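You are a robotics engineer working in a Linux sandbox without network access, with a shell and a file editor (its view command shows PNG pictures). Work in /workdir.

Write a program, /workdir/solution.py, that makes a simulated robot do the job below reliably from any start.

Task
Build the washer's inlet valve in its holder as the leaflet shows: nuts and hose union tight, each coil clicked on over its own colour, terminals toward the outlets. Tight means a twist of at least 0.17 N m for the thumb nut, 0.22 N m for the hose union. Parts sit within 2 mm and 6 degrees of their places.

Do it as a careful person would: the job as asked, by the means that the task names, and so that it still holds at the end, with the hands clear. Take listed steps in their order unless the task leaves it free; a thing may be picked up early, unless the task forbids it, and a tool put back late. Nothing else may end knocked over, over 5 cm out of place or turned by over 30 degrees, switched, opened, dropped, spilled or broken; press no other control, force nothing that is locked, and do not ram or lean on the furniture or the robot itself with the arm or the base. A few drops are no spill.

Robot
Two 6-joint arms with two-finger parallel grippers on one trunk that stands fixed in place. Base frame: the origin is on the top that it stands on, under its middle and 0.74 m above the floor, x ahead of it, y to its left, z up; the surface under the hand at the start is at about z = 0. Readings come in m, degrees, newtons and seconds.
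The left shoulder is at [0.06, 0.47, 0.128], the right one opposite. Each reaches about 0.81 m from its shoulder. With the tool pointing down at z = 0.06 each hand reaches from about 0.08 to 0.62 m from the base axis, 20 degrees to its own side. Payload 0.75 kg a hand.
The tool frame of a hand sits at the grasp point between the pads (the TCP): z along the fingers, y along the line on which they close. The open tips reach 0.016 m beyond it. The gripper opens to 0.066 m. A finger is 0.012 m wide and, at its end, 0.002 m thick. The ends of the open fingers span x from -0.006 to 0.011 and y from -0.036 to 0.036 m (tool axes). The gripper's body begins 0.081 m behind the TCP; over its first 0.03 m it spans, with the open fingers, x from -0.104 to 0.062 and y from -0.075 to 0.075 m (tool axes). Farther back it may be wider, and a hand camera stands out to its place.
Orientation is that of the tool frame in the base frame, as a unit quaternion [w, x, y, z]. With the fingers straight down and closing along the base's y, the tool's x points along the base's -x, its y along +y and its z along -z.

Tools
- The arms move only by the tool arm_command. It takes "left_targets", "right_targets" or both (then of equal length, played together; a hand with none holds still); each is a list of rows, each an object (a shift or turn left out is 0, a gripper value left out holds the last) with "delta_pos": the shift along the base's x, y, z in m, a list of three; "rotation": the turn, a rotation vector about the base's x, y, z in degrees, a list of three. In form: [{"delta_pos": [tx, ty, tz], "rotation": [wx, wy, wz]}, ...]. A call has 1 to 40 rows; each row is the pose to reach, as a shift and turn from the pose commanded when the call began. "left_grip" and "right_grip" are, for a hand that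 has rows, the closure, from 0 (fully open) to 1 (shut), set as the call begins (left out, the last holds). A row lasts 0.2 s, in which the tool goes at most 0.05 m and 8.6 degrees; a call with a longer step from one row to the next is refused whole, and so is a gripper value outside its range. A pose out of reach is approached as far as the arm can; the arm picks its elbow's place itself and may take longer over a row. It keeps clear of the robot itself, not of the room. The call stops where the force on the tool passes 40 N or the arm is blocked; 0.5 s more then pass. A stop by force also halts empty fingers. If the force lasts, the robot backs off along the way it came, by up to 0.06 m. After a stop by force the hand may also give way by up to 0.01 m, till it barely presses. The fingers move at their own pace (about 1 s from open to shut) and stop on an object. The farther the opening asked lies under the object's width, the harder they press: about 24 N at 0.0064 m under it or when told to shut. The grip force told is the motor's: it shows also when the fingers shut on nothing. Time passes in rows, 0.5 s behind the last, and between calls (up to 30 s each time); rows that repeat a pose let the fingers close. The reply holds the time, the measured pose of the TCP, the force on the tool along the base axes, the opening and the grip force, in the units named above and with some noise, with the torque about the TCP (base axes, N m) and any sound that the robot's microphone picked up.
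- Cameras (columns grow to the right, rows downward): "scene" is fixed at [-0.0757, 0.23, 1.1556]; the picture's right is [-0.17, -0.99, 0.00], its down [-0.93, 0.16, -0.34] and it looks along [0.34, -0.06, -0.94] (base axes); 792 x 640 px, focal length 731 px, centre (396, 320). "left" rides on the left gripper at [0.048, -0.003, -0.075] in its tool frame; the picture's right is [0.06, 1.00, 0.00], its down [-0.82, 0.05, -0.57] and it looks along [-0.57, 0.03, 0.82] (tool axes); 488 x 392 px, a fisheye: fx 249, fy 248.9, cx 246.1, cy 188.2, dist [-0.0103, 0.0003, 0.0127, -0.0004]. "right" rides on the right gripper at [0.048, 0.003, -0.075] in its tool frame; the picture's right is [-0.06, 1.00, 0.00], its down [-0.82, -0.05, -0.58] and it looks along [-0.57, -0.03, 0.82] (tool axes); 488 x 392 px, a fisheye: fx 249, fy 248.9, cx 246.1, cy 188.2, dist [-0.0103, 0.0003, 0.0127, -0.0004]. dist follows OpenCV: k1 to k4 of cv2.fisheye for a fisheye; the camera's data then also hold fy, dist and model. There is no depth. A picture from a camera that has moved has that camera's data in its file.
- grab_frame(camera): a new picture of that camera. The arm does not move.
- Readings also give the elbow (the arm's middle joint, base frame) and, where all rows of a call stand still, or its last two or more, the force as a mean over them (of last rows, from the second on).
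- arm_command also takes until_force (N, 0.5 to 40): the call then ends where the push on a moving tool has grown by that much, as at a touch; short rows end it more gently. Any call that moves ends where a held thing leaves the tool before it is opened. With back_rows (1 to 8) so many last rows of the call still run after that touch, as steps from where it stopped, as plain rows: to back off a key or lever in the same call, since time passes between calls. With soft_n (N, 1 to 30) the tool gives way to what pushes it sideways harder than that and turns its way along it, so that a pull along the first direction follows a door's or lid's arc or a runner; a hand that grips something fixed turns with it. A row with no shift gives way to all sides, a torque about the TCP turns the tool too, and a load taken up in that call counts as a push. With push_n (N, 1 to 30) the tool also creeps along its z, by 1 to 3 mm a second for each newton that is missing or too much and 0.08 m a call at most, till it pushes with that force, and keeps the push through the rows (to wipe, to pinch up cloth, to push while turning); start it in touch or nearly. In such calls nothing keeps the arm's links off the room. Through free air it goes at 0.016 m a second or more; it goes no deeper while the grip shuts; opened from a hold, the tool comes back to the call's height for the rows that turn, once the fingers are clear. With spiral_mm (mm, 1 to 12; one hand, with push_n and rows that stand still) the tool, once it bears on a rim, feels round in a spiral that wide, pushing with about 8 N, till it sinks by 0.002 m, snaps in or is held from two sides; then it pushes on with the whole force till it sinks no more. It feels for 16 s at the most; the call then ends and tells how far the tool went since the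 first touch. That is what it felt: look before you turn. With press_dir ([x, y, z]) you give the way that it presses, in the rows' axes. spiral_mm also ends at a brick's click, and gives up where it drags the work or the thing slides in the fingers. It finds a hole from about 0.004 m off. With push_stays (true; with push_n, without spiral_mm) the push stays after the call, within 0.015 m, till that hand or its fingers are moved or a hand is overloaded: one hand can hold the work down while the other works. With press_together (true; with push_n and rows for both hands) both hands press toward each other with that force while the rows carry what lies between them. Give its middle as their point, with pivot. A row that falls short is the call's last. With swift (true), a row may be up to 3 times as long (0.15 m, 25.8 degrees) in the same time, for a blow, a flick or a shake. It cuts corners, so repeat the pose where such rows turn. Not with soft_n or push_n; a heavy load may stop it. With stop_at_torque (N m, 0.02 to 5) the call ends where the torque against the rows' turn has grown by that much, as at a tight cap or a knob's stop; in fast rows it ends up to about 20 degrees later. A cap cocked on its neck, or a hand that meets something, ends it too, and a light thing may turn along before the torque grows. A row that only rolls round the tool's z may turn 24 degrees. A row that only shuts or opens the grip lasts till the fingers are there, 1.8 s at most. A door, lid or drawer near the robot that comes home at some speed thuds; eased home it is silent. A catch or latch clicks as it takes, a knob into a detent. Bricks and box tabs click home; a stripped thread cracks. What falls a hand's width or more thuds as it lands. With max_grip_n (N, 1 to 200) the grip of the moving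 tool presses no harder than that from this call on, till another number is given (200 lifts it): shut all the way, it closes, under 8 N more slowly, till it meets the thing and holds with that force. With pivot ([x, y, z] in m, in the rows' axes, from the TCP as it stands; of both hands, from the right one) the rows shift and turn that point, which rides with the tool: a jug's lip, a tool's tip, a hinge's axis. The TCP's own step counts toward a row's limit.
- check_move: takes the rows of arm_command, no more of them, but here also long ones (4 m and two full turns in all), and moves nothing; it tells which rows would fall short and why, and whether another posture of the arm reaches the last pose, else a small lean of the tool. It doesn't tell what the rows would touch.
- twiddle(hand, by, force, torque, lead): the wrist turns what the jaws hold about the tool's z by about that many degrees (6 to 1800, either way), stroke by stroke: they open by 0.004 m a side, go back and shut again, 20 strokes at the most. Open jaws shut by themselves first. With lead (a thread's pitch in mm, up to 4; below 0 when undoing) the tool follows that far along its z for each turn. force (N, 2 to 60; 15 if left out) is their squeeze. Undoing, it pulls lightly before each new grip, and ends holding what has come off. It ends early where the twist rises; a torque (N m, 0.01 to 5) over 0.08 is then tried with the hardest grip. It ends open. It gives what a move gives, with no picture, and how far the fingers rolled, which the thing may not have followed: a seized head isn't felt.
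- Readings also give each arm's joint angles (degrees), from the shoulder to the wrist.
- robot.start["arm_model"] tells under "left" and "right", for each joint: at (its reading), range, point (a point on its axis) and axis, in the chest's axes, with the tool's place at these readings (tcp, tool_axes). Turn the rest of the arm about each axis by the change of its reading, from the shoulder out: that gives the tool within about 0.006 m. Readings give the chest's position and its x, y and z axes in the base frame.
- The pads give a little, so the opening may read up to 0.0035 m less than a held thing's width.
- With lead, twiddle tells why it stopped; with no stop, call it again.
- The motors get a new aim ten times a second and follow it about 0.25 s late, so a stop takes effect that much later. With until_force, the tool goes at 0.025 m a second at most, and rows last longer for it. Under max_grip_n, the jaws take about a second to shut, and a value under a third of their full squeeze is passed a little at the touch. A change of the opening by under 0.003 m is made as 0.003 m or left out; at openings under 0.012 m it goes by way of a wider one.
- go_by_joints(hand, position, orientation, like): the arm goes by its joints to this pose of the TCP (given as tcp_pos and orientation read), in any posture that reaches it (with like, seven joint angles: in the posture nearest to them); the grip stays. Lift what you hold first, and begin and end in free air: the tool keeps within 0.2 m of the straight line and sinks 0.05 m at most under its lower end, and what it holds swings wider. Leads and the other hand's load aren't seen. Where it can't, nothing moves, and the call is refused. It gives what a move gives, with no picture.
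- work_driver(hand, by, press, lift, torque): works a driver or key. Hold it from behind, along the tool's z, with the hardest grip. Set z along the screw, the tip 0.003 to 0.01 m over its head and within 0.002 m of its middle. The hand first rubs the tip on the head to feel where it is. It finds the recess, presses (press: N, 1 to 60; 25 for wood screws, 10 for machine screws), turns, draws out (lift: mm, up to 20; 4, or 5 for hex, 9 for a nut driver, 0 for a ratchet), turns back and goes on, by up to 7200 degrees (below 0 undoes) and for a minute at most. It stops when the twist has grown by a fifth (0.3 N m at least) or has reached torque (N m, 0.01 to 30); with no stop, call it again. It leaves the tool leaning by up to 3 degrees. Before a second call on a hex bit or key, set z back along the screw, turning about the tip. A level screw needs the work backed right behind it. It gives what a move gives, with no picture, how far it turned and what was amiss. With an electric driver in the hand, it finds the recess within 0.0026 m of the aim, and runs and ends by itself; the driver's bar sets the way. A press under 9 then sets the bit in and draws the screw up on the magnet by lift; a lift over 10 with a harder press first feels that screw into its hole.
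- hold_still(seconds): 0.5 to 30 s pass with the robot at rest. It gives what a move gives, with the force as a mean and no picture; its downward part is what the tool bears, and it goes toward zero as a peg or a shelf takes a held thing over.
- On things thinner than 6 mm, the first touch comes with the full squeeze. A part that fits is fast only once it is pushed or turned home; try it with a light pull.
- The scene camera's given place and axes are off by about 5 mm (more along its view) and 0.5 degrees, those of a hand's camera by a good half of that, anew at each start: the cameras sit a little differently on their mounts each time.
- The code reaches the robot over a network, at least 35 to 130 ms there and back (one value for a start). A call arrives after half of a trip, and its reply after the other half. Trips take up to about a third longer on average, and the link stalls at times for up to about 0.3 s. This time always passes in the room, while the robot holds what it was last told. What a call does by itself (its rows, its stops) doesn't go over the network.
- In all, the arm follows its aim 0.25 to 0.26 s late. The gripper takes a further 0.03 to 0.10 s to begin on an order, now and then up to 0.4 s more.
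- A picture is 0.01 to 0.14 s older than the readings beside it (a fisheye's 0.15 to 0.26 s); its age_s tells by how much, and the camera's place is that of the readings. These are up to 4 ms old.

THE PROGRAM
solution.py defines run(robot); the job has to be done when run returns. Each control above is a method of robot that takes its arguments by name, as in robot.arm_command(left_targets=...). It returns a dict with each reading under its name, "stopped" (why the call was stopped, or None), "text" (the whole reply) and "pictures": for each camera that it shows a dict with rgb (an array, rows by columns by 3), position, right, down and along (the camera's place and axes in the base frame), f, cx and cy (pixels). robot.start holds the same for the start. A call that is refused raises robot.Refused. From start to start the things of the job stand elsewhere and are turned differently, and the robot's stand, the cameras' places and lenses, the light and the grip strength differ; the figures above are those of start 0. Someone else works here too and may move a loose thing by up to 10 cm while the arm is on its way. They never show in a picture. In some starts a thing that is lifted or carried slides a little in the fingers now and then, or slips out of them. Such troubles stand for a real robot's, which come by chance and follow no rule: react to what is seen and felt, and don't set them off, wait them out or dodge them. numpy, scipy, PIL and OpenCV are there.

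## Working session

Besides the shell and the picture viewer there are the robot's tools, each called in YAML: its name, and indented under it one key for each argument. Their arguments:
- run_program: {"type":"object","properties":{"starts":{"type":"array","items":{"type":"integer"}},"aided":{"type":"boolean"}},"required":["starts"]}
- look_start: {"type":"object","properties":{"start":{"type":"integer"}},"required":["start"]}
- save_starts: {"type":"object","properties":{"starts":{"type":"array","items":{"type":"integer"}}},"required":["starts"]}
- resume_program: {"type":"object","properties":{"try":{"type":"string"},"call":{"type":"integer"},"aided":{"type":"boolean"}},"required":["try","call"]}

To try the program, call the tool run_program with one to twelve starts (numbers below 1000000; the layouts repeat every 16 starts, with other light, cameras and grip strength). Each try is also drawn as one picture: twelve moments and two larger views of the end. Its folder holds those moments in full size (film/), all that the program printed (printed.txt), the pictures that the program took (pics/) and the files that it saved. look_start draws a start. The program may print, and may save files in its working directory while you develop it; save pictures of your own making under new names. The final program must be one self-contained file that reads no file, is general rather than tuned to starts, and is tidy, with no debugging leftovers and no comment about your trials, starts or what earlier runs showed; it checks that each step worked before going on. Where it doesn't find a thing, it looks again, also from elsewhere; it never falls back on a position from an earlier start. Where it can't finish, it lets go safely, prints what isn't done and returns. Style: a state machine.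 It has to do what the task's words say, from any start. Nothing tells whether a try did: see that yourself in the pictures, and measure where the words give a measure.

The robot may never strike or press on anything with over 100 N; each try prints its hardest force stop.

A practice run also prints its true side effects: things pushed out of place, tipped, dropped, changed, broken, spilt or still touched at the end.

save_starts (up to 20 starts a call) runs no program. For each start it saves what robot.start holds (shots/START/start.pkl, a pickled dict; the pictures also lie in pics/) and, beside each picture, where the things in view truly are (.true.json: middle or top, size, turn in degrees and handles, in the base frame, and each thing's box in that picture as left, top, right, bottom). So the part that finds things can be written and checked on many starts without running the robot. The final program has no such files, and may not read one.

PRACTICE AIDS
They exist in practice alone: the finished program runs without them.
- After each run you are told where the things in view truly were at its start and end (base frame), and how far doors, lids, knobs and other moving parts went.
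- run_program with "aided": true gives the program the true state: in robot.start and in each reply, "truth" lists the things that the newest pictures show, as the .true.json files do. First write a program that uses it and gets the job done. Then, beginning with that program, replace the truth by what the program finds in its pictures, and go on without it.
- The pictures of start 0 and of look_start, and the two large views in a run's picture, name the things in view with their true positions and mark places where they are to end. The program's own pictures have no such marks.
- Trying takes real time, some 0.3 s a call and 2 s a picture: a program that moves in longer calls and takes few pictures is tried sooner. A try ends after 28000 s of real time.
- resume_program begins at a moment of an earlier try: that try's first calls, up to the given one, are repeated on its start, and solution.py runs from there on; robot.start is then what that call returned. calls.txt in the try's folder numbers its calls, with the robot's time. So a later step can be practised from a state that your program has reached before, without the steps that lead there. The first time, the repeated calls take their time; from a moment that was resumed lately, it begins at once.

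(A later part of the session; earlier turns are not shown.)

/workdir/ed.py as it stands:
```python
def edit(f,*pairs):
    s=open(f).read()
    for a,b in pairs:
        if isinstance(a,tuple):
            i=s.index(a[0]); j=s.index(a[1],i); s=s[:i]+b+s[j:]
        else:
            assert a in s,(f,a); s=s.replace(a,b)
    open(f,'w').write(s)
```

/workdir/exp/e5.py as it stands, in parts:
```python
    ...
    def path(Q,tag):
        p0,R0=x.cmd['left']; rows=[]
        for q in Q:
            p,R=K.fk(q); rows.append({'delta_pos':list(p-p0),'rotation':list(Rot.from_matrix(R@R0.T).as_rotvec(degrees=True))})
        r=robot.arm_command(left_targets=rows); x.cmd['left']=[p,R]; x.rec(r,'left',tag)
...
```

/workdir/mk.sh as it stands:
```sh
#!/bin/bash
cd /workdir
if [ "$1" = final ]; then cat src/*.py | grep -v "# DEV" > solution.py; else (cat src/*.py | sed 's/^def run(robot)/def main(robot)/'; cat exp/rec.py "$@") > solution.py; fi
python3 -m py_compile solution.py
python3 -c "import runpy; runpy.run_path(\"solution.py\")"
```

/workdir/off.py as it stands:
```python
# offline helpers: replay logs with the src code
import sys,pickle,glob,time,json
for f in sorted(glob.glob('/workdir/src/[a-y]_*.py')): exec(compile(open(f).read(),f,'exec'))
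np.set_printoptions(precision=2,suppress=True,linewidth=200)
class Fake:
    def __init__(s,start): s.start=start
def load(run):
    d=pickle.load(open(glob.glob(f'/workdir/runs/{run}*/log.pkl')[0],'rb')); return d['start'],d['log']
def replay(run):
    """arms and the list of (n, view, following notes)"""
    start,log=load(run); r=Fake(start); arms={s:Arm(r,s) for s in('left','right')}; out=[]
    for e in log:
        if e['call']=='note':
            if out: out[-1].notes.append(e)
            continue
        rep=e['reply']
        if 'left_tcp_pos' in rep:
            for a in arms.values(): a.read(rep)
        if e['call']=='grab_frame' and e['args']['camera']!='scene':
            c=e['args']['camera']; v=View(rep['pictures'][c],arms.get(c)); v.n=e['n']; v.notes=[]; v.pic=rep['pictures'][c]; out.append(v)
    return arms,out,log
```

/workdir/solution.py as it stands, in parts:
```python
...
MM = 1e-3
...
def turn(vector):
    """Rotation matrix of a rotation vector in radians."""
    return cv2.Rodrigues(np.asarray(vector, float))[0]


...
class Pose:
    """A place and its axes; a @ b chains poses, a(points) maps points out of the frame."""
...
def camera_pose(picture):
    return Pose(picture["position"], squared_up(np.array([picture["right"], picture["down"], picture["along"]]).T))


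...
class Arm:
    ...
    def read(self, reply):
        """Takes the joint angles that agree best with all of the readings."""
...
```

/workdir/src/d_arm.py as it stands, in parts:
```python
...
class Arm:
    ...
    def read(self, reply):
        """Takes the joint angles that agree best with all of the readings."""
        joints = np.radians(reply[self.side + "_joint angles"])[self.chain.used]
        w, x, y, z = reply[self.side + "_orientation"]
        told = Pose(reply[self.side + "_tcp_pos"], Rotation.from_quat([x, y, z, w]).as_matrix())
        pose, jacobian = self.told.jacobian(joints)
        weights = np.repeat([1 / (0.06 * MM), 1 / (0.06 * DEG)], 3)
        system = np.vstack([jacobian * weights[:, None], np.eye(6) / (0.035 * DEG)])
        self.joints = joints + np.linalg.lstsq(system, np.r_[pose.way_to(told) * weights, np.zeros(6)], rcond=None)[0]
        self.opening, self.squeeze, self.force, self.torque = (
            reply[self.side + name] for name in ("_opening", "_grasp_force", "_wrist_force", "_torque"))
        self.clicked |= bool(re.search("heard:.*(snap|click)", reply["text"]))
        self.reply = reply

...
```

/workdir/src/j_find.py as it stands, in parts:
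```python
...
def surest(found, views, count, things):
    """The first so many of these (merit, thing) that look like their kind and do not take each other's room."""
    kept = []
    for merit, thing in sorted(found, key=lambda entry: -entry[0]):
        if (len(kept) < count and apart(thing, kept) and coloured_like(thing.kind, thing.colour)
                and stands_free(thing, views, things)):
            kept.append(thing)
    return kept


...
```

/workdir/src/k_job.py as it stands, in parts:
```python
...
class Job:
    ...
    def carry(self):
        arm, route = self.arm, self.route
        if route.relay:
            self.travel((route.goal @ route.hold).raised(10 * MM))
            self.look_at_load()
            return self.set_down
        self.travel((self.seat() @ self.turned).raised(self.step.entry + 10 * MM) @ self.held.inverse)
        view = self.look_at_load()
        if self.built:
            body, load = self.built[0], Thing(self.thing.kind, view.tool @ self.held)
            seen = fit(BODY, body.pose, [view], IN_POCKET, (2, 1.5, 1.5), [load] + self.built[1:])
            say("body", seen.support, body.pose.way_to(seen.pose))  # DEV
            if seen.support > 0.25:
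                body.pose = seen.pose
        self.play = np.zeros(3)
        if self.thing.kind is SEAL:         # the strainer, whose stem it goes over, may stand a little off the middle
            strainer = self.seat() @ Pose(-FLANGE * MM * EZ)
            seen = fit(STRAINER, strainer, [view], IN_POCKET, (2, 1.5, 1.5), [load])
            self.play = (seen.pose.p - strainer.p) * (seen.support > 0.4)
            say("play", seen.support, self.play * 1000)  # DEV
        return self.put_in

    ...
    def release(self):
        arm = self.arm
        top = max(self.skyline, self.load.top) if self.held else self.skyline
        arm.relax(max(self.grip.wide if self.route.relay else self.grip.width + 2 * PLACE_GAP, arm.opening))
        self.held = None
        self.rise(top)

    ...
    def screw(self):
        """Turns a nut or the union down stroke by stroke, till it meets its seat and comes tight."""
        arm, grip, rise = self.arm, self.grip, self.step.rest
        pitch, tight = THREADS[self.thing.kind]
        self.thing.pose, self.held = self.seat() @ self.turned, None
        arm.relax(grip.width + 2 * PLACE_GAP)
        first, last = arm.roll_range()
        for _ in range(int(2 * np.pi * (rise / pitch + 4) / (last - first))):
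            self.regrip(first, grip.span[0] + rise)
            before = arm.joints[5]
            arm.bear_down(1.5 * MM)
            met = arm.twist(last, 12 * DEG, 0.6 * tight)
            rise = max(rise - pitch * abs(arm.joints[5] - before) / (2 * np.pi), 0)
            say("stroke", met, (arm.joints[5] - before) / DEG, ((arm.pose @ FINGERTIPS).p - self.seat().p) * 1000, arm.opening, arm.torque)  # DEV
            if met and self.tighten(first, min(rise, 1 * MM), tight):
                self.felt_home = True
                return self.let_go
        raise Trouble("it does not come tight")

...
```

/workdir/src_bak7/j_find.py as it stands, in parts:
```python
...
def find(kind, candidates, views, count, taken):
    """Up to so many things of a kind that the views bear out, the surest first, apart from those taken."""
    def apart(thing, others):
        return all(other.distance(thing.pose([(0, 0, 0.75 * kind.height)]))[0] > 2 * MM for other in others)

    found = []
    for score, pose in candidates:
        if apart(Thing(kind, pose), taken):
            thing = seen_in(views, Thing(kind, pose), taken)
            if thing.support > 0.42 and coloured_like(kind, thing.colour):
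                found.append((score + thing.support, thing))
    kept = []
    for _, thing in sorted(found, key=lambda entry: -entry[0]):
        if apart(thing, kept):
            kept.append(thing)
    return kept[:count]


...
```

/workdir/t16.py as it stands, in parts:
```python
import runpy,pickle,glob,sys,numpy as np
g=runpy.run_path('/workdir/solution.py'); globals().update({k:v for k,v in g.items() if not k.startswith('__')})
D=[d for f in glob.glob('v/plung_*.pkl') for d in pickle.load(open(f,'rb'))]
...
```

```bash
cd /workdir; ./mk.sh final; grep -n "say(\|checkpoint\|DEV\|truth\|open(\|pickle\|REC\b" solution.py; wc -l solution.py; awk 'length>135' solution.py | wc -l; python3 - <<'E'
import ast,re,collections
s=open('/workdir/solution.py').read(); t=ast.parse(s)
names=collections.Counter(re.findall(r'[A-Za-z_]\w*',re.sub(r'#.*|""".*?"""','',s,flags=0)))
defs=set()
for n in ast.walk(t):
    if isinstance(n,(ast.FunctionDef,ast.ClassDef)): defs.add(n.name)
    if isinstance(n,ast.Name) and isinstance(n.ctx,ast.Store): defs.add(n.id)
    if isinstance(n,ast.Attribute) and isinstance(n.ctx,ast.Store): defs.add(n.attr)
    if isinstance(n,ast.alias): defs.add(n.asname or n.name)
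    if isinstance(n,ast.arg): defs.add(n.arg)
print([d for d in defs if names[d]<2])
loads={n.attr for n in ast.walk(t) if isinstance(n,ast.Attribute) and isinstance(n.ctx,ast.Load)}
print([n.attr for n in ast.walk(t) if isinstance(n,ast.Attribute) and isinstance(n.ctx,ast.Store) and n.attr not in loads])
for f in ast.walk(t):
    if isinstance(f,ast.FunctionDef):
        L={n.id for n in ast.walk(f) if isinstance(n,ast.Name) and isinstance(n.ctx,ast.Load)}
        S={n.id for n in ast.walk(f) if isinstance(n,ast.Name) and isinstance(n.ctx,ast.Store)}|{a.arg for a in f.args.args}
        u=S-L-{'_','self'}
        if u: print(f.name,u)
E
grep -n "#" solution.py | cut -c1-200 | grep -v -- "-----"
```

```text
2181 solution.py
1
['__matmul__', '__call__']
['torque']
surest {'merit'}
edges {'eye'}
hides {'eye'}
edges {'eye'}
carry {'arm'}
232:          [(27.5, 5.5, -46), (29.5, 21, -49), (27, 26, -56), (0, 50, -90), (0, 5.5, -90)])     # outlines, in mm
308:MAST = unit(np.array([-0.3, 0, 1]))     # the way in which the robot's own mast rises from the origin
325:        self.screw = np.sign(self.axes[5] @ self.tool.R[:, 2])      # the way in which the last joint drives a screw in
369:    BAND = np.array([0.22, 0.62, 0.36, 0.28, 0.33, 0.28]) * DEG     # lead at which friction lets a joint go
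370:    SAG = np.array([[0, 1.85, 1.2, 2, 2, 0], [0, 1, 0, 0, 0, 0]]) * DEG     # per metre of the hand's and elbow's lever
371:    LEVERS = np.array([0.65, 0.65, 0.5, 0.2, 0.2, 0])       # the farthest that the TCP gets from each axis
373:    GIRTH = 0.088       # how near the hand may come to the axis of its own shoulder
375:    WRIST_BEND = 10 * DEG       # the least: a straight wrist cannot follow every turn
383:        self.wrist = self.told.tool.inverse(self.told.points[4]) * EZ       # in the tool's frame
408:        self.extra = np.zeros(6)            # what the joints need hereabouts besides their sag
492:                path += path[-1:] * (pose is not goals[-1])     # a pause keeps the arm from cutting the corner
837:        self.period = period * DEG          # the turn after which it looks the same; 0 if round
838:        self.faint = faint                  # how much less support than others its edges find in a picture
841:        self.core = np.vstack([piece.core for piece in shape])      # points within its walls
882:FLANGE = 15.3       # the top of the strainer's, on which the seal lies
1068:    NEAR = 0.24         # how far from a camera's foot its picture is used
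1147:    AREA = np.array([(-0.03, -0.45), (0.66, 0.54)])     # the corners of the part in which things are sought
1148:    LEAN = 0.3          # whatever else stands on the table (the leaflet) is taken to lean back by this much
1151:        self.things, self.mishaps = [], []      # a mishap is a pose at which the hand lately met with trouble
1193:        self.detour = 2.5 if spare else 6           # the cost beyond which setting it down halfway is weighed
1204:        across = 0 if self.turns else 3.7 * MM - 0.09 * depth       # what is to be turned is held on the wrist's axis
1217:PICK_GAP, PLACE_GAP = 5 * MM, 2.5 * MM      # between a finger and the thing, on the way down and up
1229:    bulk = np.linalg.norm(points - tool.p, axis=1) > 0.07       # far from the tips, the hand's place is less sure
1311:STEEP, LEVEL = np.radians([-46, -40, -34, -26, 34, 42, 48, 54]), np.radians([-20, 0, 20])     # pitches of the hand
1401:THREADS = {NUT: (1 * MM, 0.17), UNION: (1.8 * MM, 0.22)}      # pitch, and twist when tight
1402:MOUTHS = {PLUNGER: [(0, 0, z) for z in (10, 11, 12)], TUBE: spots_round(10, 4.3)}     # dark till it sits in its seat
1404:            SEAL: (17, 5), COIL: (21, 26)}      # opening and height (mm) at which the fingertips can press a thing down
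1431:TRUNK = 0.07        # the radius of the robot's own foot
1432:HUES = {"red": 8 * DEG, "yellow": 48 * DEG, "green": 100 * DEG}      # against the table's colour
1433:RACK_HOLES = (-15.3 * MM, 24.7 * MM, 64.7 * MM)     # along the rack, away from the peg that holds the seal
1511:    if thing.kind is PLUNGER and spread is FLAT:        # so thin that one edge is easily taken for the other
1617:# Poses round each shoulder: radius, azimuth, height, heading from the azimuth, pitch.
1631:         (NUT, 2, 0), (TUBE, 3, 0), (DIAPHRAGM, 3, 0), (STRAINER, 1, 0), (PLUNGER, 3, 5))   # count, height (mm)
1632:FINGERTIPS = Pose(16.5 * MM * EZ)               # on the wrist's axis
1633:PADS = Pose(np.array([3.7, 0, 16.5]) * MM)      # between the middles of the tips
1634:IN_HAND = np.array([1.5 * MM, 0.2 * MM, 2 * MM, 0.3 * DEG, 3 * DEG, 0.3 * DEG])     # along the tool's axes
1638:FEELERS = MM * np.array([0 * EX, 0 * EX, EX, -EX, EY, -EY, 2 * EX, -2 * EX])      # how to aim off, try by try
1649:    PATIENCE = 20       # troubles that one step may meet
1654:        self.arm = self.arms[0]             # the one that works; the other is parked
1657:        self.leads = []                     # places where a missing thing may lie
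1658:        self.troubles = self.misses = self.tamps = 0        # in this step; a miss is a time it did not go in
1659:        self.thing = self.held = None       # the thing being put in, and its pose in the tool's frame
1660:        self.felt_home = False              # whether the hand felt it reach its seat, come tight or click
1801:                in_rack = thing.kind is PLUNGER and not thing.fallen and thing.bottom > 3 * MM      # better found by its hole
1868:        if kind is PLUNGER:         # only its long sides show well, so it takes two views to place it
1920:        if self.thing.kind is PLUNGER:          # its ends show plainly only now that it is out of its rack
1948:        if self.thing.kind is SEAL:         # the strainer, whose stem it goes over, may stand a little off the middle
1995:            if left > 3 * MM and step.kind is SEAL:         # a catch swings it in the light grip
1998:            if 3 * MM < left < 7 * MM and step.kind is PLATE and not len(ahead):        # it may hang lower than thought
2097:        if kind in MOUTHS:          # their edges are faint in the body, but what they cover is dark
2105:        if kind is PLATE:       # pale on the pale body: where the views leave a doubt, the fingertips decide
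2110:        if kind is DIAPHRAGM and self.felt_home:        # black in a black bore: its height is felt better than seen
2152:            if self.misses >= len(FEELERS):         # it may not lie in the fingers as thought: take it anew
2156:            return self.let_go          # it may have dropped into its seat
```

```bash
cd /workdir/src; cat > /tmp/e2.py <<'E'
import sys; sys.path.insert(0,'/workdir')
from ed import edit
edit('d_arm.py',('''        self.opening, self.squeeze, self.force, self.torque = (
            reply[self.side + name] for name in ("_opening", "_grasp_force", "_wrist_force", "_torque"))
''','''        self.opening, self.squeeze, self.force = (reply[self.side + name] for name in ("_opening", "_grasp_force", "_wrist_force"))
'''))
edit('j_find.py',('    for merit, thing in sorted(found, key=lambda entry: -entry[0]):\n        if (len(kept)','    for _, thing in sorted(found, key=lambda entry: -entry[0]):\n        if (len(kept)'))
edit('k_job.py',(', arm.opening, arm.torque)',', arm.opening)'),('''        arm, route = self.arm, self.route
        if route.relay:''','''        route = self.route
        if route.relay:'''))
E
python3 /tmp/e2.py; cd ..; rm -rf src/__pycache__; ./mk.sh final; awk 'length>133 {print FILENAME": "FNR": "length}' solution.py; sed -n '/def carry/,/return self.put_in/p' solution.py; cp -r src src_bak16; df -h /workdir | tail -1; du -sh runs; timeout 300 python3 rm.py 27 | cut -c1-200
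```

```text
solution.py: 1109: 134
solution.py: 1339: 135
solution.py: 1555: 134
solution.py: 1901: 136
    def carry(self):
        route = self.route
        if route.relay:
            self.travel((route.goal @ route.hold).raised(10 * MM))
            self.look_at_load()
            return self.set_down
        self.travel((self.seat() @ self.turned).raised(self.step.entry + 10 * MM) @ self.held.inverse)
        view = self.look_at_load()
        if self.built:
            body, load = self.built[0], Thing(self.thing.kind, view.tool @ self.held)
            seen = fit(BODY, body.pose, [view], IN_POCKET, (2, 1.5, 1.5), [load] + self.built[1:])
            if seen.support > 0.25:
                body.pose = seen.pose
        self.play = np.zeros(3)
        if self.thing.kind is SEAL:         # the strainer, whose stem it goes over, may stand a little off the middle
            strainer = self.seat() @ Pose(-FLANGE * MM * EZ)
            seen = fit(STRAINER, strainer, [view], IN_POCKET, (2, 1.5, 1.5), [load])
            self.play = (seen.pose.p - strainer.p) * (seen.support > 0.4)
        return self.put_in
/dev/vda        252G   20G   62G  24% /
18G	runs
start 27 [] 41 s
  body l1.1(0); hragm l2.7(0)[6s]; hragm l2.7(0)[6s]; hragm l3.4(14); unger r0.7(0); unger r0.6(0)[3s]; unger r0.6(0);  tube l0.3(0);  tube l0.3(0);  tube l0.4(0); plate r1.4(0); b nut r1.4R(0); b nut
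```

run_program:
  starts: [100,101,102,103,104,105,106,107,108,109]
  aided: false

```text
start 100: the program ran to its end; ended at 2001 s after 1188 calls; force stops 0; side effects: none; picture: runs/045_start100/film.png
truly, at the start (base frame, m): valve body middle [0.378, 0.378, 0.024], turned -83.0 degrees; diaphragm middle [0.203, 0.258, 0.008], turned -112.0 degrees; plunger middle [0.11, -0.136, 0.02], turned -65.0 degrees; guide tube middle [0.373, 0.17, 0.021], turned -112.0 degrees; diaphragm middle [0.138, 0.214, 0.008], turned -63.0 degrees; plunger middle [0.127, -0.172, 0.02], turned -65.0 degrees; guide tube middle [0.142, 0.297, 0.021], turned -99.0 degrees; diaphragm middle [0.271, 0.25, 0.008], turned -67.0 degrees; plunger middle [0.144, -0.208, 0.02], turned -65.0 degrees; guide tube middle [0.261, 0.407, 0.021], turned -111.0 degrees; clamp plate middle [0.518, -0.172, 0.016], turned -103.0 degrees; inlet strainer middle [0.271, 0.325, 0.014], turned -94.0 degrees; seal ring middle [0.164, -0.251, 0.025], turned -65.0 degrees; red coil middle [0.265, -0.266, 0.013], turned -67.0 degrees; yellow coil middle [0.27, -0.108, 0.013], turned -96.0 degrees; green coil middle [0.301, -0.169, 0.013], turned -85.0 degrees
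truly, at the end (base frame, m): valve body middle [0.259, 0.081, 0.036], turned -90.0 degrees; guide tube middle [0.24, 0.12, 0.052], turned -82.0 degrees; guide tube middle [0.241, 0.08, 0.052], turned -146.0 degrees; guide tube middle [0.241, 0.041, 0.052], turned -117.0 degrees; clamp plate middle [0.24, 0.081, 0.042], turned -89.0 degrees; red coil middle [0.236, 0.12, 0.057], turned -89.0 degrees; yellow coil middle [0.236, 0.08, 0.057], turned -89.0 degrees; green coil middle [0.236, 0.041, 0.057], turned -90.0 degrees; thumb nut middle [0.241, 0.001, 0.052], turned 7.0 degrees; thumb nut middle [0.24, 0.161, 0.052], turned -39.0 degrees; hose union middle [0.302, 0.081, 0.071], turned 7.0 degrees; plunger block middle [0.136, -0.195, 0.013], turned -66.0 degrees; leaflet middle [0.571, 0.418, 0.133], turned -92.0 degrees; plate rest middle [0.518, -0.171, 0.007], turned -103.0 degrees
The valve is built.

start 101: the program ran to its end; ended at 1912 s after 1140 calls; force stops 0; side effects: none; picture: runs/045_start101/film.png
truly, at the start (base frame, m): valve body middle [0.443, 0.389, 0.024], turned -91.0 degrees; diaphragm middle [0.351, 0.297, 0.008], turned -117.0 degrees; plunger middle [0.163, -0.014, 0.02], turned -78.0 degrees; guide tube middle [0.42, 0.213, 0.021], turned -118.0 degrees; diaphragm middle [0.271, 0.25, 0.008], turned -61.0 degrees; plunger middle [0.171, -0.053, 0.02], turned -78.0 degrees; guide tube middle [0.19, 0.318, 0.021], turned -127.0 degrees; diaphragm middle [0.23, 0.368, 0.008], turned -98.0 degrees; plunger middle [0.179, -0.092, 0.02], turned -78.0 degrees; guide tube middle [0.308, 0.376, 0.021], turned -119.0 degrees; clamp plate middle [0.513, -0.12, 0.016], turned -63.0 degrees; inlet strainer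 middle [0.314, 0.46, 0.014], turned -107.0 degrees; seal ring middle [0.189, -0.138, 0.025], turned -78.0 degrees; red coil middle [0.339, -0.261, 0.013], turned -68.0 degrees; yellow coil middle [0.304, -0.094, 0.013], turned -118.0 degrees; green coil middle [0.342, -0.193, 0.013], turned -115.0 degrees
truly, at the end (base frame, m): valve body middle [0.309, 0.08, 0.036], turned -90.0 degrees; guide tube middle [0.291, 0.12, 0.052], turned -88.0 degrees; guide tube middle [0.291, 0.08, 0.052], turned -113.0 degrees; guide tube middle [0.29, 0.04, 0.052], turned 158.0 degrees; clamp plate middle [0.291, 0.08, 0.042], turned -90.0 degrees; red coil middle [0.286, 0.12, 0.057], turned -88.0 degrees; yellow coil middle [0.286, 0.08, 0.057], turned -89.0 degrees; green coil middle [0.286, 0.04, 0.057], turned -90.0 degrees; thumb nut middle [0.29, 0.0, 0.052], turned -66.0 degrees; thumb nut middle [0.29, 0.16, 0.052], turned -57.0 degrees; hose union middle [0.352, 0.08, 0.071], turned -15.0 degrees; plunger block middle [0.173, -0.078, 0.013], turned -79.0 degrees; leaflet middle [0.625, 0.415, 0.133], turned -91.0 degrees; plate rest middle [0.513, -0.12, 0.007], turned -63.0 degrees
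middle diaphragm: it slipped out of the fingers
The valve is built.

start 102: the program ran to its end; ended at 1968 s after 1175 calls; force stops 0; side effects: none; picture: runs/045_start102/film.png
truly, at the start (base frame, m): valve body middle [0.367, 0.356, 0.024], turned -92.0 degrees; diaphragm middle [0.135, 0.209, 0.008], turned -64.0 degrees; plunger middle [0.208, -0.162, 0.02], turned -124.0 degrees; guide tube middle [0.139, 0.263, 0.021], turned -97.0 degrees; diaphragm middle [0.204, 0.275, 0.008], turned -65.0 degrees; plunger middle [0.186, -0.195, 0.02], turned -124.0 degrees; guide tube middle [0.267, 0.336, 0.021], turned -100.0 degrees; diaphragm middle [0.276, 0.253, 0.008], turned -74.0 degrees; plunger middle [0.163, -0.228, 0.02], turned -124.0 degrees; guide tube middle [0.251, 0.387, 0.021], turned -93.0 degrees; clamp plate middle [0.528, -0.113, 0.016], turned -52.0 degrees; inlet strainer middle [0.239, 0.474, 0.014], turned -55.0 degrees; seal ring middle [0.136, -0.267, 0.025], turned -124.0 degrees; red coil middle [0.273, -0.24, 0.013], turned -86.0 degrees; yellow coil middle [0.226, -0.083, 0.013], turned -68.0 degrees; green coil middle [0.304, -0.142, 0.013], turned -81.0 degrees
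truly, at the end (base frame, m): valve body middle [0.26, 0.081, 0.036], turned -90.0 degrees; guide tube middle [0.241, 0.12, 0.052], turned -36.0 degrees; guide tube middle [0.241, 0.08, 0.052], turned -79.0 degrees; guide tube middle [0.241, 0.041, 0.052], turned -156.0 degrees; clamp plate middle [0.241, 0.08, 0.042], turned 90.0 degrees; red coil middle [0.237, 0.121, 0.057], turned -90.0 degrees; yellow coil middle [0.237, 0.081, 0.057], turned -90.0 degrees; green coil middle [0.237, 0.041, 0.057], turned -90.0 degrees; thumb nut middle [0.241, 0.161, 0.052], turned -58.0 degrees; thumb nut middle [0.241, 0.001, 0.052], turned -93.0 degrees; hose union middle [0.303, 0.081, 0.071], turned -61.0 degrees; plunger block middle [0.17, -0.217, 0.013], turned -125.0 degrees; leaflet middle [0.584, 0.404, 0.133], turned -84.0 degrees; plate rest middle [0.529, -0.113, 0.007], turned -52.0 degrees
left diaphragm: it is no longer where it was
middle guide tube: it does not go in
The valve is built.

start 103: the program ran to its end; ended at 2137 s after 1263 calls; force stops 0; side effects: none; picture: runs/045_start103/film.png
truly, at the start (base frame, m): valve body middle [0.385, 0.274, 0.024], turned -76.0 degrees; diaphragm middle [0.141, 0.224, 0.008], turned -120.0 degrees; plunger middle [0.138, -0.057, 0.02], turned -76.0 degrees; guide tube middle [0.251, 0.264, 0.021], turned -93.0 degrees; diaphragm middle [0.105, 0.293, 0.008], turned -123.0 degrees; plunger middle [0.148, -0.096, 0.02], turned -76.0 degrees; guide tube middle [0.259, 0.332, 0.021], turned -80.0 degrees; diaphragm middle [0.187, 0.38, 0.008], turned -70.0 degrees; plunger middle [0.157, -0.134, 0.02], turned -76.0 degrees; guide tube middle [0.253, 0.412, 0.021], turned -85.0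 degrees; clamp plate middle [0.49, -0.183, 0.016], turned -88.0 degrees; inlet strainer middle [0.115, 0.352, 0.014], turned -91.0 degrees; seal ring middle [0.168, -0.18, 0.025], turned -76.0 degrees; red coil middle [0.253, -0.237, 0.013], turned -100.0 degrees; yellow coil middle [0.301, -0.116, 0.013], turned -106.0 degrees; green coil middle [0.27, -0.18, 0.013], turned -93.0 degrees
truly, at the end (base frame, m): valve body middle [0.26, 0.081, 0.036], turned -90.0 degrees; guide tube middle [0.241, 0.121, 0.052], turned -62.0 degrees; guide tube middle [0.241, 0.081, 0.052], turned -65.0 degrees; guide tube middle [0.241, 0.041, 0.052], turned -122.0 degrees; clamp plate middle [0.241, 0.081, 0.042], turned -90.0 degrees; red coil middle [0.237, 0.121, 0.057], turned -90.0 degrees; yellow coil middle [0.237, 0.081, 0.057], turned -89.0 degrees; green coil middle [0.237, 0.041, 0.057], turned -90.0 degrees; thumb nut middle [0.241, 0.161, 0.052], turned -124.0 degrees; thumb nut middle [0.241, 0.001, 0.052], turned -105.0 degrees; hose union middle [0.303, 0.081, 0.071], turned -90.0 degrees; plate rest middle [0.491, -0.183, 0.007], turned -88.0 degrees; leaflet middle [0.595, 0.401, 0.133], turned -93.0 degrees; plunger block middle [0.153, -0.116, 0.013], turned -77.0 degrees
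clamp plate: it is not home yet
right coil: it is no longer where it was
The valve is built.

start 104: the program ran to its end; ended at 2190 s after 1273 calls; force stops 0; side effects: none; picture: runs/045_start104/film.png
truly, at the start (base frame, m): valve body middle [0.464, 0.284, 0.024], turned -94.0 degrees; diaphragm middle [0.175, 0.218, 0.008], turned -98.0 degrees; plunger middle [0.156, -0.075, 0.02], turned -73.0 degrees; guide tube middle [0.36, 0.235, 0.021], turned -75.0 degrees; diaphragm middle [0.236, 0.306, 0.008], turned -91.0 degrees; plunger middle [0.168, -0.113, 0.02], turned -73.0 degrees; guide tube middle [0.317, 0.323, 0.021], turned -77.0 degrees; diaphragm middle [0.191, 0.268, 0.008], turned -124.0 degrees; plunger middle [0.179, -0.151, 0.02], turned -73.0 degrees; guide tube middle [0.359, 0.387, 0.021], turned -102.0 degrees; clamp plate middle [0.534, -0.076, 0.016], turned -76.0 degrees; inlet strainer middle [0.189, 0.445, 0.014], turned -104.0 degrees; seal ring middle [0.193, -0.196, 0.025], turned -73.0 degrees; red coil middle [0.261, -0.111, 0.013], turned -86.0 degrees; yellow coil middle [0.327, -0.082, 0.013], turned -65.0 degrees; green coil middle [0.353, -0.144, 0.013], turned -115.0 degrees
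truly, at the end (base frame, m): valve body middle [0.309, 0.081, 0.036], turned -90.0 degrees; guide tube middle [0.291, 0.12, 0.052], turned -66.0 degrees; guide tube middle [0.291, 0.08, 0.052], turned -153.0 degrees; guide tube middle [0.291, 0.041, 0.052], turned -117.0 degrees; clamp plate middle [0.29, 0.081, 0.042], turned -90.0 degrees; red coil middle [0.286, 0.121, 0.057], turned -89.0 degrees; yellow coil middle [0.286, 0.081, 0.057], turned -90.0 degrees; green coil middle [0.286, 0.041, 0.057], turned -90.0 degrees; thumb nut middle [0.29, 0.161, 0.052], turned -16.0 degrees; thumb nut middle [0.291, 0.001, 0.052], turned -85.0 degrees; hose union middle [0.352, 0.081, 0.071], turned -22.0 degrees; plunger block middle [0.174, -0.135, 0.013], turned -74.0 degrees; leaflet middle [0.647, 0.434, 0.133], turned -90.0 degrees; plate rest middle [0.534, -0.076, 0.007], turned -76.0 degrees
The valve is built.

start 105: the program ran to its end; ended at 1912 s after 1134 calls; force stops 0; side effects: none; picture: runs/045_start105/film.png
truly, at the start (base frame, m): valve body middle [0.436, 0.335, 0.024], turned -92.0 degrees; diaphragm middle [0.268, 0.254, 0.008], turned -80.0 degrees; plunger middle [0.161, -0.014, 0.02], turned -99.0 degrees; guide tube middle [0.195, 0.199, 0.021], turned -100.0 degrees; diaphragm middle [0.194, 0.341, 0.008], turned -108.0 degrees; plunger middle [0.155, -0.054, 0.02], turned -99.0 degrees; guide tube middle [0.328, 0.301, 0.021], turned -88.0 degrees; diaphragm middle [0.24, 0.418, 0.008], turned -58.0 degrees; plunger middle [0.149, -0.093, 0.02], turned -99.0 degrees; guide tube middle [0.329, 0.381, 0.021], turned -100.0 degrees; clamp plate middle [0.52, -0.054, 0.016], turned -108.0 degrees;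 inlet strainer middle [0.215, 0.468, 0.014], turned -73.0 degrees; seal ring middle [0.141, -0.14, 0.025], turned -99.0 degrees; red coil middle [0.224, -0.179, 0.013], turned -63.0 degrees; yellow coil middle [0.342, -0.119, 0.013], turned -103.0 degrees; green coil middle [0.293, -0.193, 0.013], turned -110.0 degrees
truly, at the end (base frame, m): valve body middle [0.309, 0.08, 0.036], turned -90.0 degrees; guide tube middle [0.29, 0.12, 0.052], turned -130.0 degrees; guide tube middle [0.29, 0.08, 0.052], turned -73.0 degrees; guide tube middle [0.29, 0.04, 0.052], turned -172.0 degrees; clamp plate middle [0.29, 0.08, 0.042], turned -90.0 degrees; red coil middle [0.286, 0.12, 0.057], turned -90.0 degrees; yellow coil middle [0.286, 0.08, 0.057], turned -90.0 degrees; green coil middle [0.286, 0.04, 0.057], turned -90.0 degrees; thumb nut middle [0.29, 0.16, 0.052], turned -64.0 degrees; thumb nut middle [0.29, 0.0, 0.052], turned -73.0 degrees; hose union middle [0.352, 0.08, 0.071], turned 7.0 degrees; leaflet middle [0.624, 0.409, 0.133], turned -87.0 degrees; plunger block middle [0.151, -0.078, 0.013], turned -99.0 degrees
seal: it does not go in
The valve is built.

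start 106: the program ran to its end; ended at 1872 s after 1055 calls; force stops 0; side effects: none; picture: runs/045_start106/film.png
truly, at the start (base frame, m): valve body middle [0.327, 0.325, 0.024], turned -97.0 degrees; diaphragm middle [0.137, 0.231, 0.008], turned -76.0 degrees; plunger middle [0.113, -0.155, 0.02], turned -64.0 degrees; guide tube middle [0.328, 0.178, 0.021], turned -121.0 degrees; diaphragm middle [0.086, 0.248, 0.008], turned -119.0 degrees; plunger middle [0.13, -0.191, 0.02], turned -64.0 degrees; guide tube middle [0.208, 0.326, 0.021], turned -99.0 degrees; diaphragm middle [0.183, 0.274, 0.008], turned -103.0 degrees; plunger middle [0.148, -0.227, 0.02], turned -64.0 degrees; guide tube middle [0.209, 0.414, 0.021], turned -71.0 degrees; clamp plate middle [0.443, -0.157, 0.016], turned -95.0 degrees; inlet strainer middle [0.025, 0.321, 0.014], turned -54.0 degrees; seal ring middle [0.168, -0.269, 0.025], turned -64.0 degrees; red coil middle [0.248, -0.259, 0.013], turned -76.0 degrees; yellow coil middle [0.337, -0.029, 0.013], turned -120.0 degrees; green coil middle [0.242, -0.146, 0.013], turned -75.0 degrees
truly, at the end (base frame, m): valve body middle [0.21, 0.081, 0.036], turned -90.0 degrees; guide tube middle [0.191, 0.12, 0.052], turned 164.0 degrees; guide tube middle [0.191, 0.08, 0.052], turned -150.0 degrees; guide tube middle [0.191, 0.041, 0.052], turned -120.0 degrees; clamp plate middle [0.191, 0.081, 0.042], turned -90.0 degrees; red coil middle [0.187, 0.121, 0.057], turned -90.0 degrees; yellow coil middle [0.187, 0.081, 0.057], turned -90.0 degrees; green coil middle [0.187, 0.041, 0.057], turned -90.0 degrees; thumb nut middle [0.191, 0.161, 0.052], turned -57.0 degrees; thumb nut middle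 [0.191, 0.001, 0.052], turned -42.0 degrees; hose union middle [0.253, 0.081, 0.071], turned -58.0 degrees; plunger block middle [0.14, -0.218, 0.013], turned -64.0 degrees; leaflet middle [0.517, 0.445, 0.133], turned -88.0 degrees; plate rest middle [0.442, -0.157, 0.007], turned -96.0 degrees
valve body: it slipped out of the fingers
The valve is built.

start 107: the program ran to its end; ended at 1679 s after 1014 calls; force stops 0; side effects: none; picture: runs/045_start107/film.png
truly, at the start (base frame, m): valve body middle [0.279, 0.349, 0.024], turned -99.0 degrees; diaphragm middle [0.001, 0.173, 0.008], turned -82.0 degrees; plunger middle [0.009, -0.154, 0.02], turned -82.0 degrees; guide tube middle [0.276, 0.112, 0.021], turned -98.0 degrees; diaphragm middle [0.032, 0.218, 0.008], turned -112.0 degrees; plunger middle [0.015, -0.193, 0.02], turned -82.0 degrees; guide tube middle [0.151, 0.205, 0.021], turned -86.0 degrees; diaphragm middle [0.042, 0.316, 0.008], turned -80.0 degrees; plunger middle [0.02, -0.233, 0.02], turned -82.0 degrees; guide tube middle [0.045, 0.268, 0.021], turned -106.0 degrees; clamp plate middle [0.336, -0.268, 0.016], turned -69.0 degrees; inlet strainer middle [0.162, 0.314, 0.014], turned -102.0 degrees; seal ring middle [0.027, -0.279, 0.025], turned -82.0 degrees; red coil middle [0.159, -0.275, 0.013], turned -122.0 degrees; yellow coil middle [0.155, -0.163, 0.013], turned -105.0 degrees; green coil middle [0.092, -0.186, 0.013], turned -83.0 degrees
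truly, at the end (base frame, m): valve body middle [0.158, 0.031, 0.036], turned -90.0 degrees; guide tube middle [0.139, 0.031, 0.052], turned -100.0 degrees; guide tube middle [0.139, 0.071, 0.052], turned -85.0 degrees; guide tube middle [0.139, -0.009, 0.052], turned -144.0 degrees; clamp plate middle [0.139, 0.031, 0.042], turned -90.0 degrees; inlet strainer middle [0.201, 0.031, 0.058], turned -115.0 degrees; seal ring middle [0.2, 0.031, 0.062], turned -111.0 degrees; red coil middle [0.135, 0.071, 0.057], turned -89.0 degrees; yellow coil middle [0.135, 0.03, 0.057], turned -88.0 degrees; green coil middle [0.136, -0.01, 0.057], turned -88.0 degrees; thumb nut middle [0.139, 0.111, 0.052], turned -145.0 degrees; thumb nut middle [0.14, -0.049, 0.052], turned -75.0 degrees; hose union middle [0.201, 0.031, 0.071], turned -61.0 degrees; plate rest middle [0.335, -0.268, 0.007], turned -69.0 degrees; leaflet middle [0.482, 0.401, 0.133], turned -90.0 degrees; plunger block middle [0.018, -0.224, 0.013], turned -81.0 degrees
middle diaphragm: it slipped out of the fingers
The valve is built.

start 108: the program ran to its end; ended at 1886 s after 1128 calls; force stops 0; side effects: none; picture: runs/045_start108/film.png
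truly, at the start (base frame, m): valve body middle [0.429, 0.364, 0.024], turned -98.0 degrees; diaphragm middle [0.182, 0.223, 0.008], turned -83.0 degrees; plunger middle [0.176, -0.117, 0.02], turned -61.0 degrees; guide tube middle [0.448, 0.195, 0.021], turned -65.0 degrees; diaphragm middle [0.255, 0.31, 0.008], turned -110.0 degrees; plunger middle [0.195, -0.151, 0.02], turned -61.0 degrees; guide tube middle [0.202, 0.277, 0.021], turned -117.0 degrees; diaphragm middle [0.273, 0.419, 0.008], turned -59.0 degrees; plunger middle [0.215, -0.186, 0.02], turned -61.0 degrees; guide tube middle [0.324, 0.428, 0.021], turned -90.0 degrees; clamp plate middle [0.5, -0.083, 0.016], turned -80.0 degrees; inlet strainer middle [0.202, 0.361, 0.014], turned -119.0 degrees; seal ring middle [0.238, -0.227, 0.025], turned -61.0 degrees; red coil middle [0.389, -0.274, 0.013], turned -72.0 degrees; yellow coil middle [0.308, -0.124, 0.013], turned -86.0 degrees; green coil middle [0.332, -0.216, 0.013], turned -103.0 degrees
truly, at the end (base frame, m): valve body middle [0.31, 0.081, 0.036], turned -90.0 degrees; guide tube middle [0.291, 0.12, 0.052], turned -41.0 degrees; guide tube middle [0.291, 0.08, 0.052], turned -151.0 degrees; guide tube middle [0.291, 0.041, 0.052], turned -105.0 degrees; clamp plate middle [0.291, 0.081, 0.042], turned -90.0 degrees; red coil middle [0.287, 0.121, 0.057], turned -89.0 degrees; yellow coil middle [0.287, 0.081, 0.057], turned -89.0 degrees; green coil middle [0.287, 0.041, 0.057], turned -90.0 degrees; thumb nut middle [0.291, 0.161, 0.052], turned -159.0 degrees; thumb nut middle [0.291, 0.001, 0.052], turned -77.0 degrees; hose union middle [0.353, 0.081, 0.071], turned -7.0 degrees; plunger block middle [0.207, -0.175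, 0.013], turned -60.0 degrees; leaflet middle [0.65, 0.348, 0.133], turned -90.0 degrees; plate rest middle [0.5, -0.083, 0.007], turned -80.0 degrees
The valve is built.

start 109: the program ran to its end; ended at 1858 s after 1112 calls; force stops 0; side effects: none; picture: runs/045_start109/film.png
truly, at the start (base frame, m): valve body middle [0.423, 0.367, 0.024], turned -87.0 degrees; diaphragm middle [0.137, 0.167, 0.008], turned -81.0 degrees; plunger middle [0.171, -0.084, 0.02], turned -110.0 degrees; guide tube middle [0.314, 0.251, 0.021], turned -114.0 degrees; diaphragm middle [0.155, 0.319, 0.008], turned -65.0 degrees; plunger middle [0.157, -0.122, 0.02], turned -110.0 degrees; guide tube middle [0.312, 0.313, 0.021], turned -90.0 degrees; diaphragm middle [0.211, 0.293, 0.008], turned -90.0 degrees; plunger middle [0.143, -0.16, 0.02], turned -110.0 degrees; guide tube middle [0.314, 0.387, 0.021], turned -102.0 degrees; clamp plate middle [0.526, -0.177, 0.016], turned -87.0 degrees; inlet strainer middle [0.167, 0.379, 0.014], turned -99.0 degrees; seal ring middle [0.127, -0.204, 0.025], turned -110.0 degrees; red coil middle [0.342, -0.288, 0.013], turned -94.0 degrees; yellow coil middle [0.326, -0.088, 0.013], turned -113.0 degrees; green coil middle [0.295, -0.16, 0.013], turned -125.0 degrees
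truly, at the end (base frame, m): valve body middle [0.309, 0.08, 0.036], turned -90.0 degrees; guide tube middle [0.291, 0.12, 0.052], turned -83.0 degrees; guide tube middle [0.291, 0.08, 0.052], turned -99.0 degrees; guide tube middle [0.291, 0.04, 0.052], turned -162.0 degrees; clamp plate middle [0.291, 0.08, 0.042], turned -90.0 degrees; red coil middle [0.286, 0.12, 0.057], turned -89.0 degrees; yellow coil middle [0.286, 0.08, 0.057], turned -90.0 degrees; green coil middle [0.286, 0.04, 0.057], turned -88.0 degrees; thumb nut middle [0.29, 0.16, 0.052], turned -31.0 degrees; thumb nut middle [0.291, 0.0, 0.052], turned -99.0 degrees; hose union middle [0.352, 0.08, 0.071], turned -42.0 degrees; plunger block middle [0.147, -0.147, 0.013], turned -110.0 degrees; plate rest middle [0.526, -0.177, 0.007], turned -87.0 degrees; leaflet middle [0.629, 0.426, 0.133], turned -89.0 degrees
The valve is built.
```

```bash
cd /workdir; ls runs/045_start100; ls runs/045_start100/film; ls runs/045_start100/pics | wc -l; ls runs/045_start100/pics | head -6; head -5 runs/045_start100/calls.txt | cut -c1-300; sed -n 560,600p runs/045_start100/calls.txt | cut -c1-260; cat src/*.py | grep -v "# DEV" | cmp - solution.py && echo "solution.py is the final build"
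```

```text
calls.txt
film
film.png
pics
printed.txt
solution.py
00_0s.png
01_58s.png
02_120s.png
03_173s.png
04_298s.png
05_463s.png
06_704s.png
07_918s.png
08_1132s.png
09_1328s.png
10_1636s.png
11_2001s.png
312
000_left.json
000_left.png
000_right.json
000_right.png
000_scene.json
000_scene.png
1 3.8 s arm_command
2 8.0 s arm_command
3 9.1 s hold_still
4 9.2 s grab_frame
5 15.4 s arm_command
560 937.8 s arm_command
561 937.9 s check_move
562 938.0 s check_move
563 940.2 s arm_command
564 941.4 s arm_command
565 942.1 s arm_command
566 949.0 s arm_command
567 950.1 s arm_command
568 951.3 s arm_command
569 954.9 s arm_command
570 956.1 s arm_command
571 957.3 s arm_command
572 958.5 s arm_command
573 959.3 s arm_command
574 966.5 s arm_command
575 967.6 s arm_command
576 968.8 s arm_command
577 972.4 s arm_command
578 973.6 s arm_command
579 974.8 s arm_command
580 975.6 s arm_command
581 982.4 s arm_command
582 983.5 s arm_command
583 984.7 s arm_command
584 988.3 s arm_command
585 989.5 s arm_command
586 990.7 s arm_command
587 991.9 s arm_command
588 992.7 s arm_command
589 998.7 s arm_command
590 999.9 s arm_command
591 1001.0 s arm_command
592 1004.6 s arm_command
593 1005.8 s arm_command
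594 1007.0 s arm_command
595 1007.8 s arm_command
596 1013.9 s arm_command
597 1015.1 s arm_command
598 1016.2 s arm_command
599 1019.9 s arm_command
600 1021.0 s arm_command
solution.py is the final build
```

View /workdir/runs/045_start100/film.png

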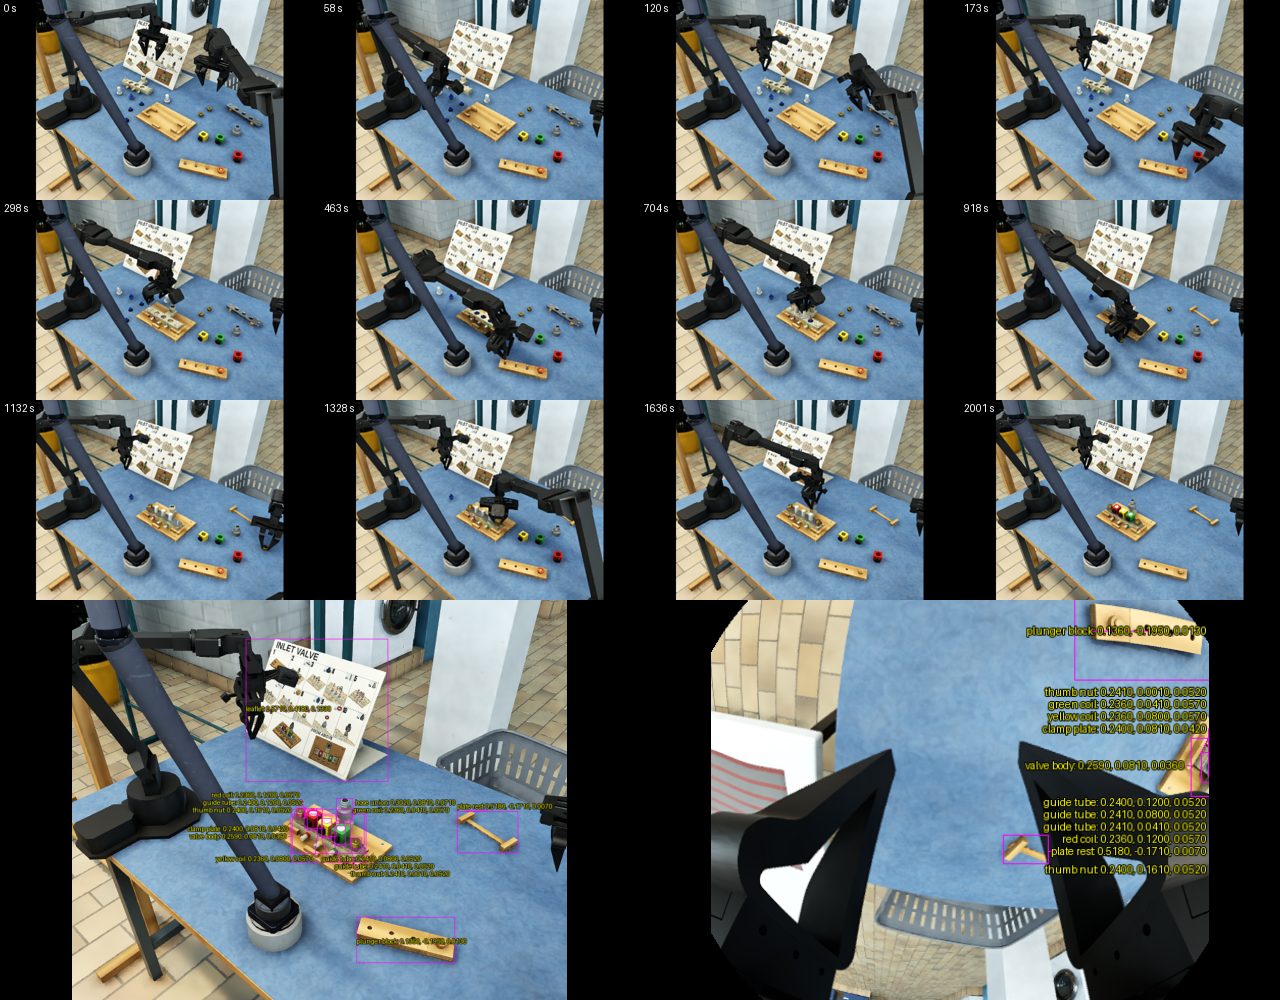

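```bash
cd /workdir; ls runs/045_start100/pics | sed -n '80,90p'; cat runs/045_start100/pics/$(ls runs/045_start100/pics | grep json | sed -n 60p); echo; for n in $(seq 100 109); do cmp runs/045_start$n/solution.py solution.py; done; cat > t33.py <<'E'
# the program's own check pictures, cropped round the seats
exec(open('/workdir/off.py').read())
from PIL import Image,ImageDraw
B={100:(.241,.081),101:(.2905,.08),102:(.241,.081),103:(.241,.081),104:(.291,.081),105:(.29,.08),106:(.191,.081),107:(.139,.031),108:(.291,.081),109:(.291,.08)}
M={'left':Pose(np.array([47.5,-3.03,-74.8])*MM,turn(np.radians([-28.08,-26.46,83.6]))),'right':Pose(np.array([47.4,2.9,-74.35])*MM,turn(np.radians([-26.83,-28.58,90.2])))}
def pics(s):
    for f in sorted(glob.glob(f'/workdir/runs/045_start{s}/pics/*.json')):
        side=f.split('_')[-1][:-5]
        if side in M: d=json.load(open(f)); yield f[:-5]+'.png',d,camera_pose(d)@M[side].inverse
def visits(s):
    bx,by=B[s]; seats={'L':(bx,by+.04),'M':(bx,by),'R':(bx,by-.04),'NL':(bx,by+.08),'NR':(bx,by-.08),'I':(bx+.062,by)}; out=[]; last=None
    for f,d,T in list(pics(s))[36:]:
        tip=T(np.array([0,0,.045])); k=min(seats,key=lambda k:np.hypot(*(tip[:2]-seats[k]))); near=np.hypot(*(tip[:2]-seats[k]))<.05 and T.p[2]>.055
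        if near: (out[-1].append((f,k)) if last else out.append([(f,k)]))
        last=near
    return out
if __name__=='__main__':
    for s in B: print(s,len(visits(s)),' '.join('%s%d:%s'%(v[-1][1],len(v),v[-1][0].split('/')[-1].split('_')[0]) for v in visits(s)))
E
python3 t33.py
```

```text
111_right.png
1137_left.json
1137_left.png
1141_right.json
1141_right.png
1145_right.json
1145_right.png
1149_right.json
1149_right.png
114_right.json
114_right.png
{"position": [0.3265, 0.3682, 0.1379], "right": [-0.1454, 0.9894, -0.0101], "down": [0.6625, 0.105, 0.7417], "along": [0.7349, 0.1011, -0.6706], "f": 249.0, "cx": 246.1, "cy": 188.2, "fy": 248.9, "dist": [-0.0103, 0.0003, 0.0127, -0.0004], "model": "fisheye", "age_s": 0.196}
100 23 M1:1113 M1:1137 L1:1172 L1:1198 R1:1213 R1:1252 R5:187 L2:223 M2:256 R2:284 M3:321 M3:371 R3:403 L2:436 M2:468 R2:510 M2:561 NL2:705 NR2:851 NR1:861 I2:890 R6:951 I1:993
101 22 M1:1071 M1:1095 L1:1131 L1:1154 R1:1167 R1:1204 R5:178 L2:208 M3:238 R2:266 L3:305 M3:342 R3:386 L2:422 M2:452 R2:496 M2:597 NL2:737 NR2:850 I2:878 I2:930 I1:968
102 22 M1:1109 M1:1133 L1:1173 L1:1197 R1:1212 R1:1238 R5:171 L2:226 M2:253 R2:283 L3:318 M3:364 R3:409 L2:453 M3:570 R2:604 M2:653 NL2:789 NR2:888 I2:918 I2:973 R3:985
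103 21 M1:1126 M1:1159 L2:1219 R1:1250 R1:1328 R5:175 L2:205 M2:233 R2:268 L3:305 M3:341 R3:377 L2:418 M2:460 R2:494 R5:555 M1:581 NL2:730 NR2:870 I2:902 R6:967
104 24 I1:1082 I1:1162 M1:1205 M1:1229 L1:1269 L1:1292 R1:1304 R1:1336 R1:162 NL4:203 R6:294 L2:322 M2:359 R2:389 L3:431 M3:465 R3:502 L2:549 M2:594 R2:643 R6:711 NL2:831 NR2:954 I2:986
105 23 M1:1062 M1:1086 L2:1148 R1:1163 R1:1197 R5:173 L2:212 M2:242 R2:276 L3:313 M3:348 R3:398 L2:429 M2:471 R2:508 M2:541 NL2:667 M3:782 R1:788 I2:825 I1:862 I2:909 I1:952
106 19 L1:1070 NR4:112 R4:201 L2:230 M2:256 R2:283 L3:322 M3:359 R3:394 L2:429 M2:473 R2:506 R5:565 NL2:662 NR2:787 I2:813 I2:863 I2:963 M2:998
107 18 R3:111 R5:170 L2:211 M2:237 R2:262 L3:304 M3:337 R3:382 L2:424 M2:454 R2:491 M2:538 NL2:689 NR2:810 I2:842 I2:869 I2:955 M2:997
108 20 M1:1062 M1:1086 L2:1144 R2:1189 R5:179 L2:204 M2:234 R2:275 L3:319 M3:375 R3:412 L2:450 M2:496 R2:538 M2:588 NL2:696 NR2:822 I2:858 I2:909 I1:950
109 21 M1:1071 L1:1107 L1:1128 R1:1143 R1:1174 M5:176 L2:202 M2:230 R2:255 L3:302 M3:348 R3:391 L2:427 M2:466 R2:512 M2:563 NL2:686 NR2:830 I2:857 I2:907 I1:945
```

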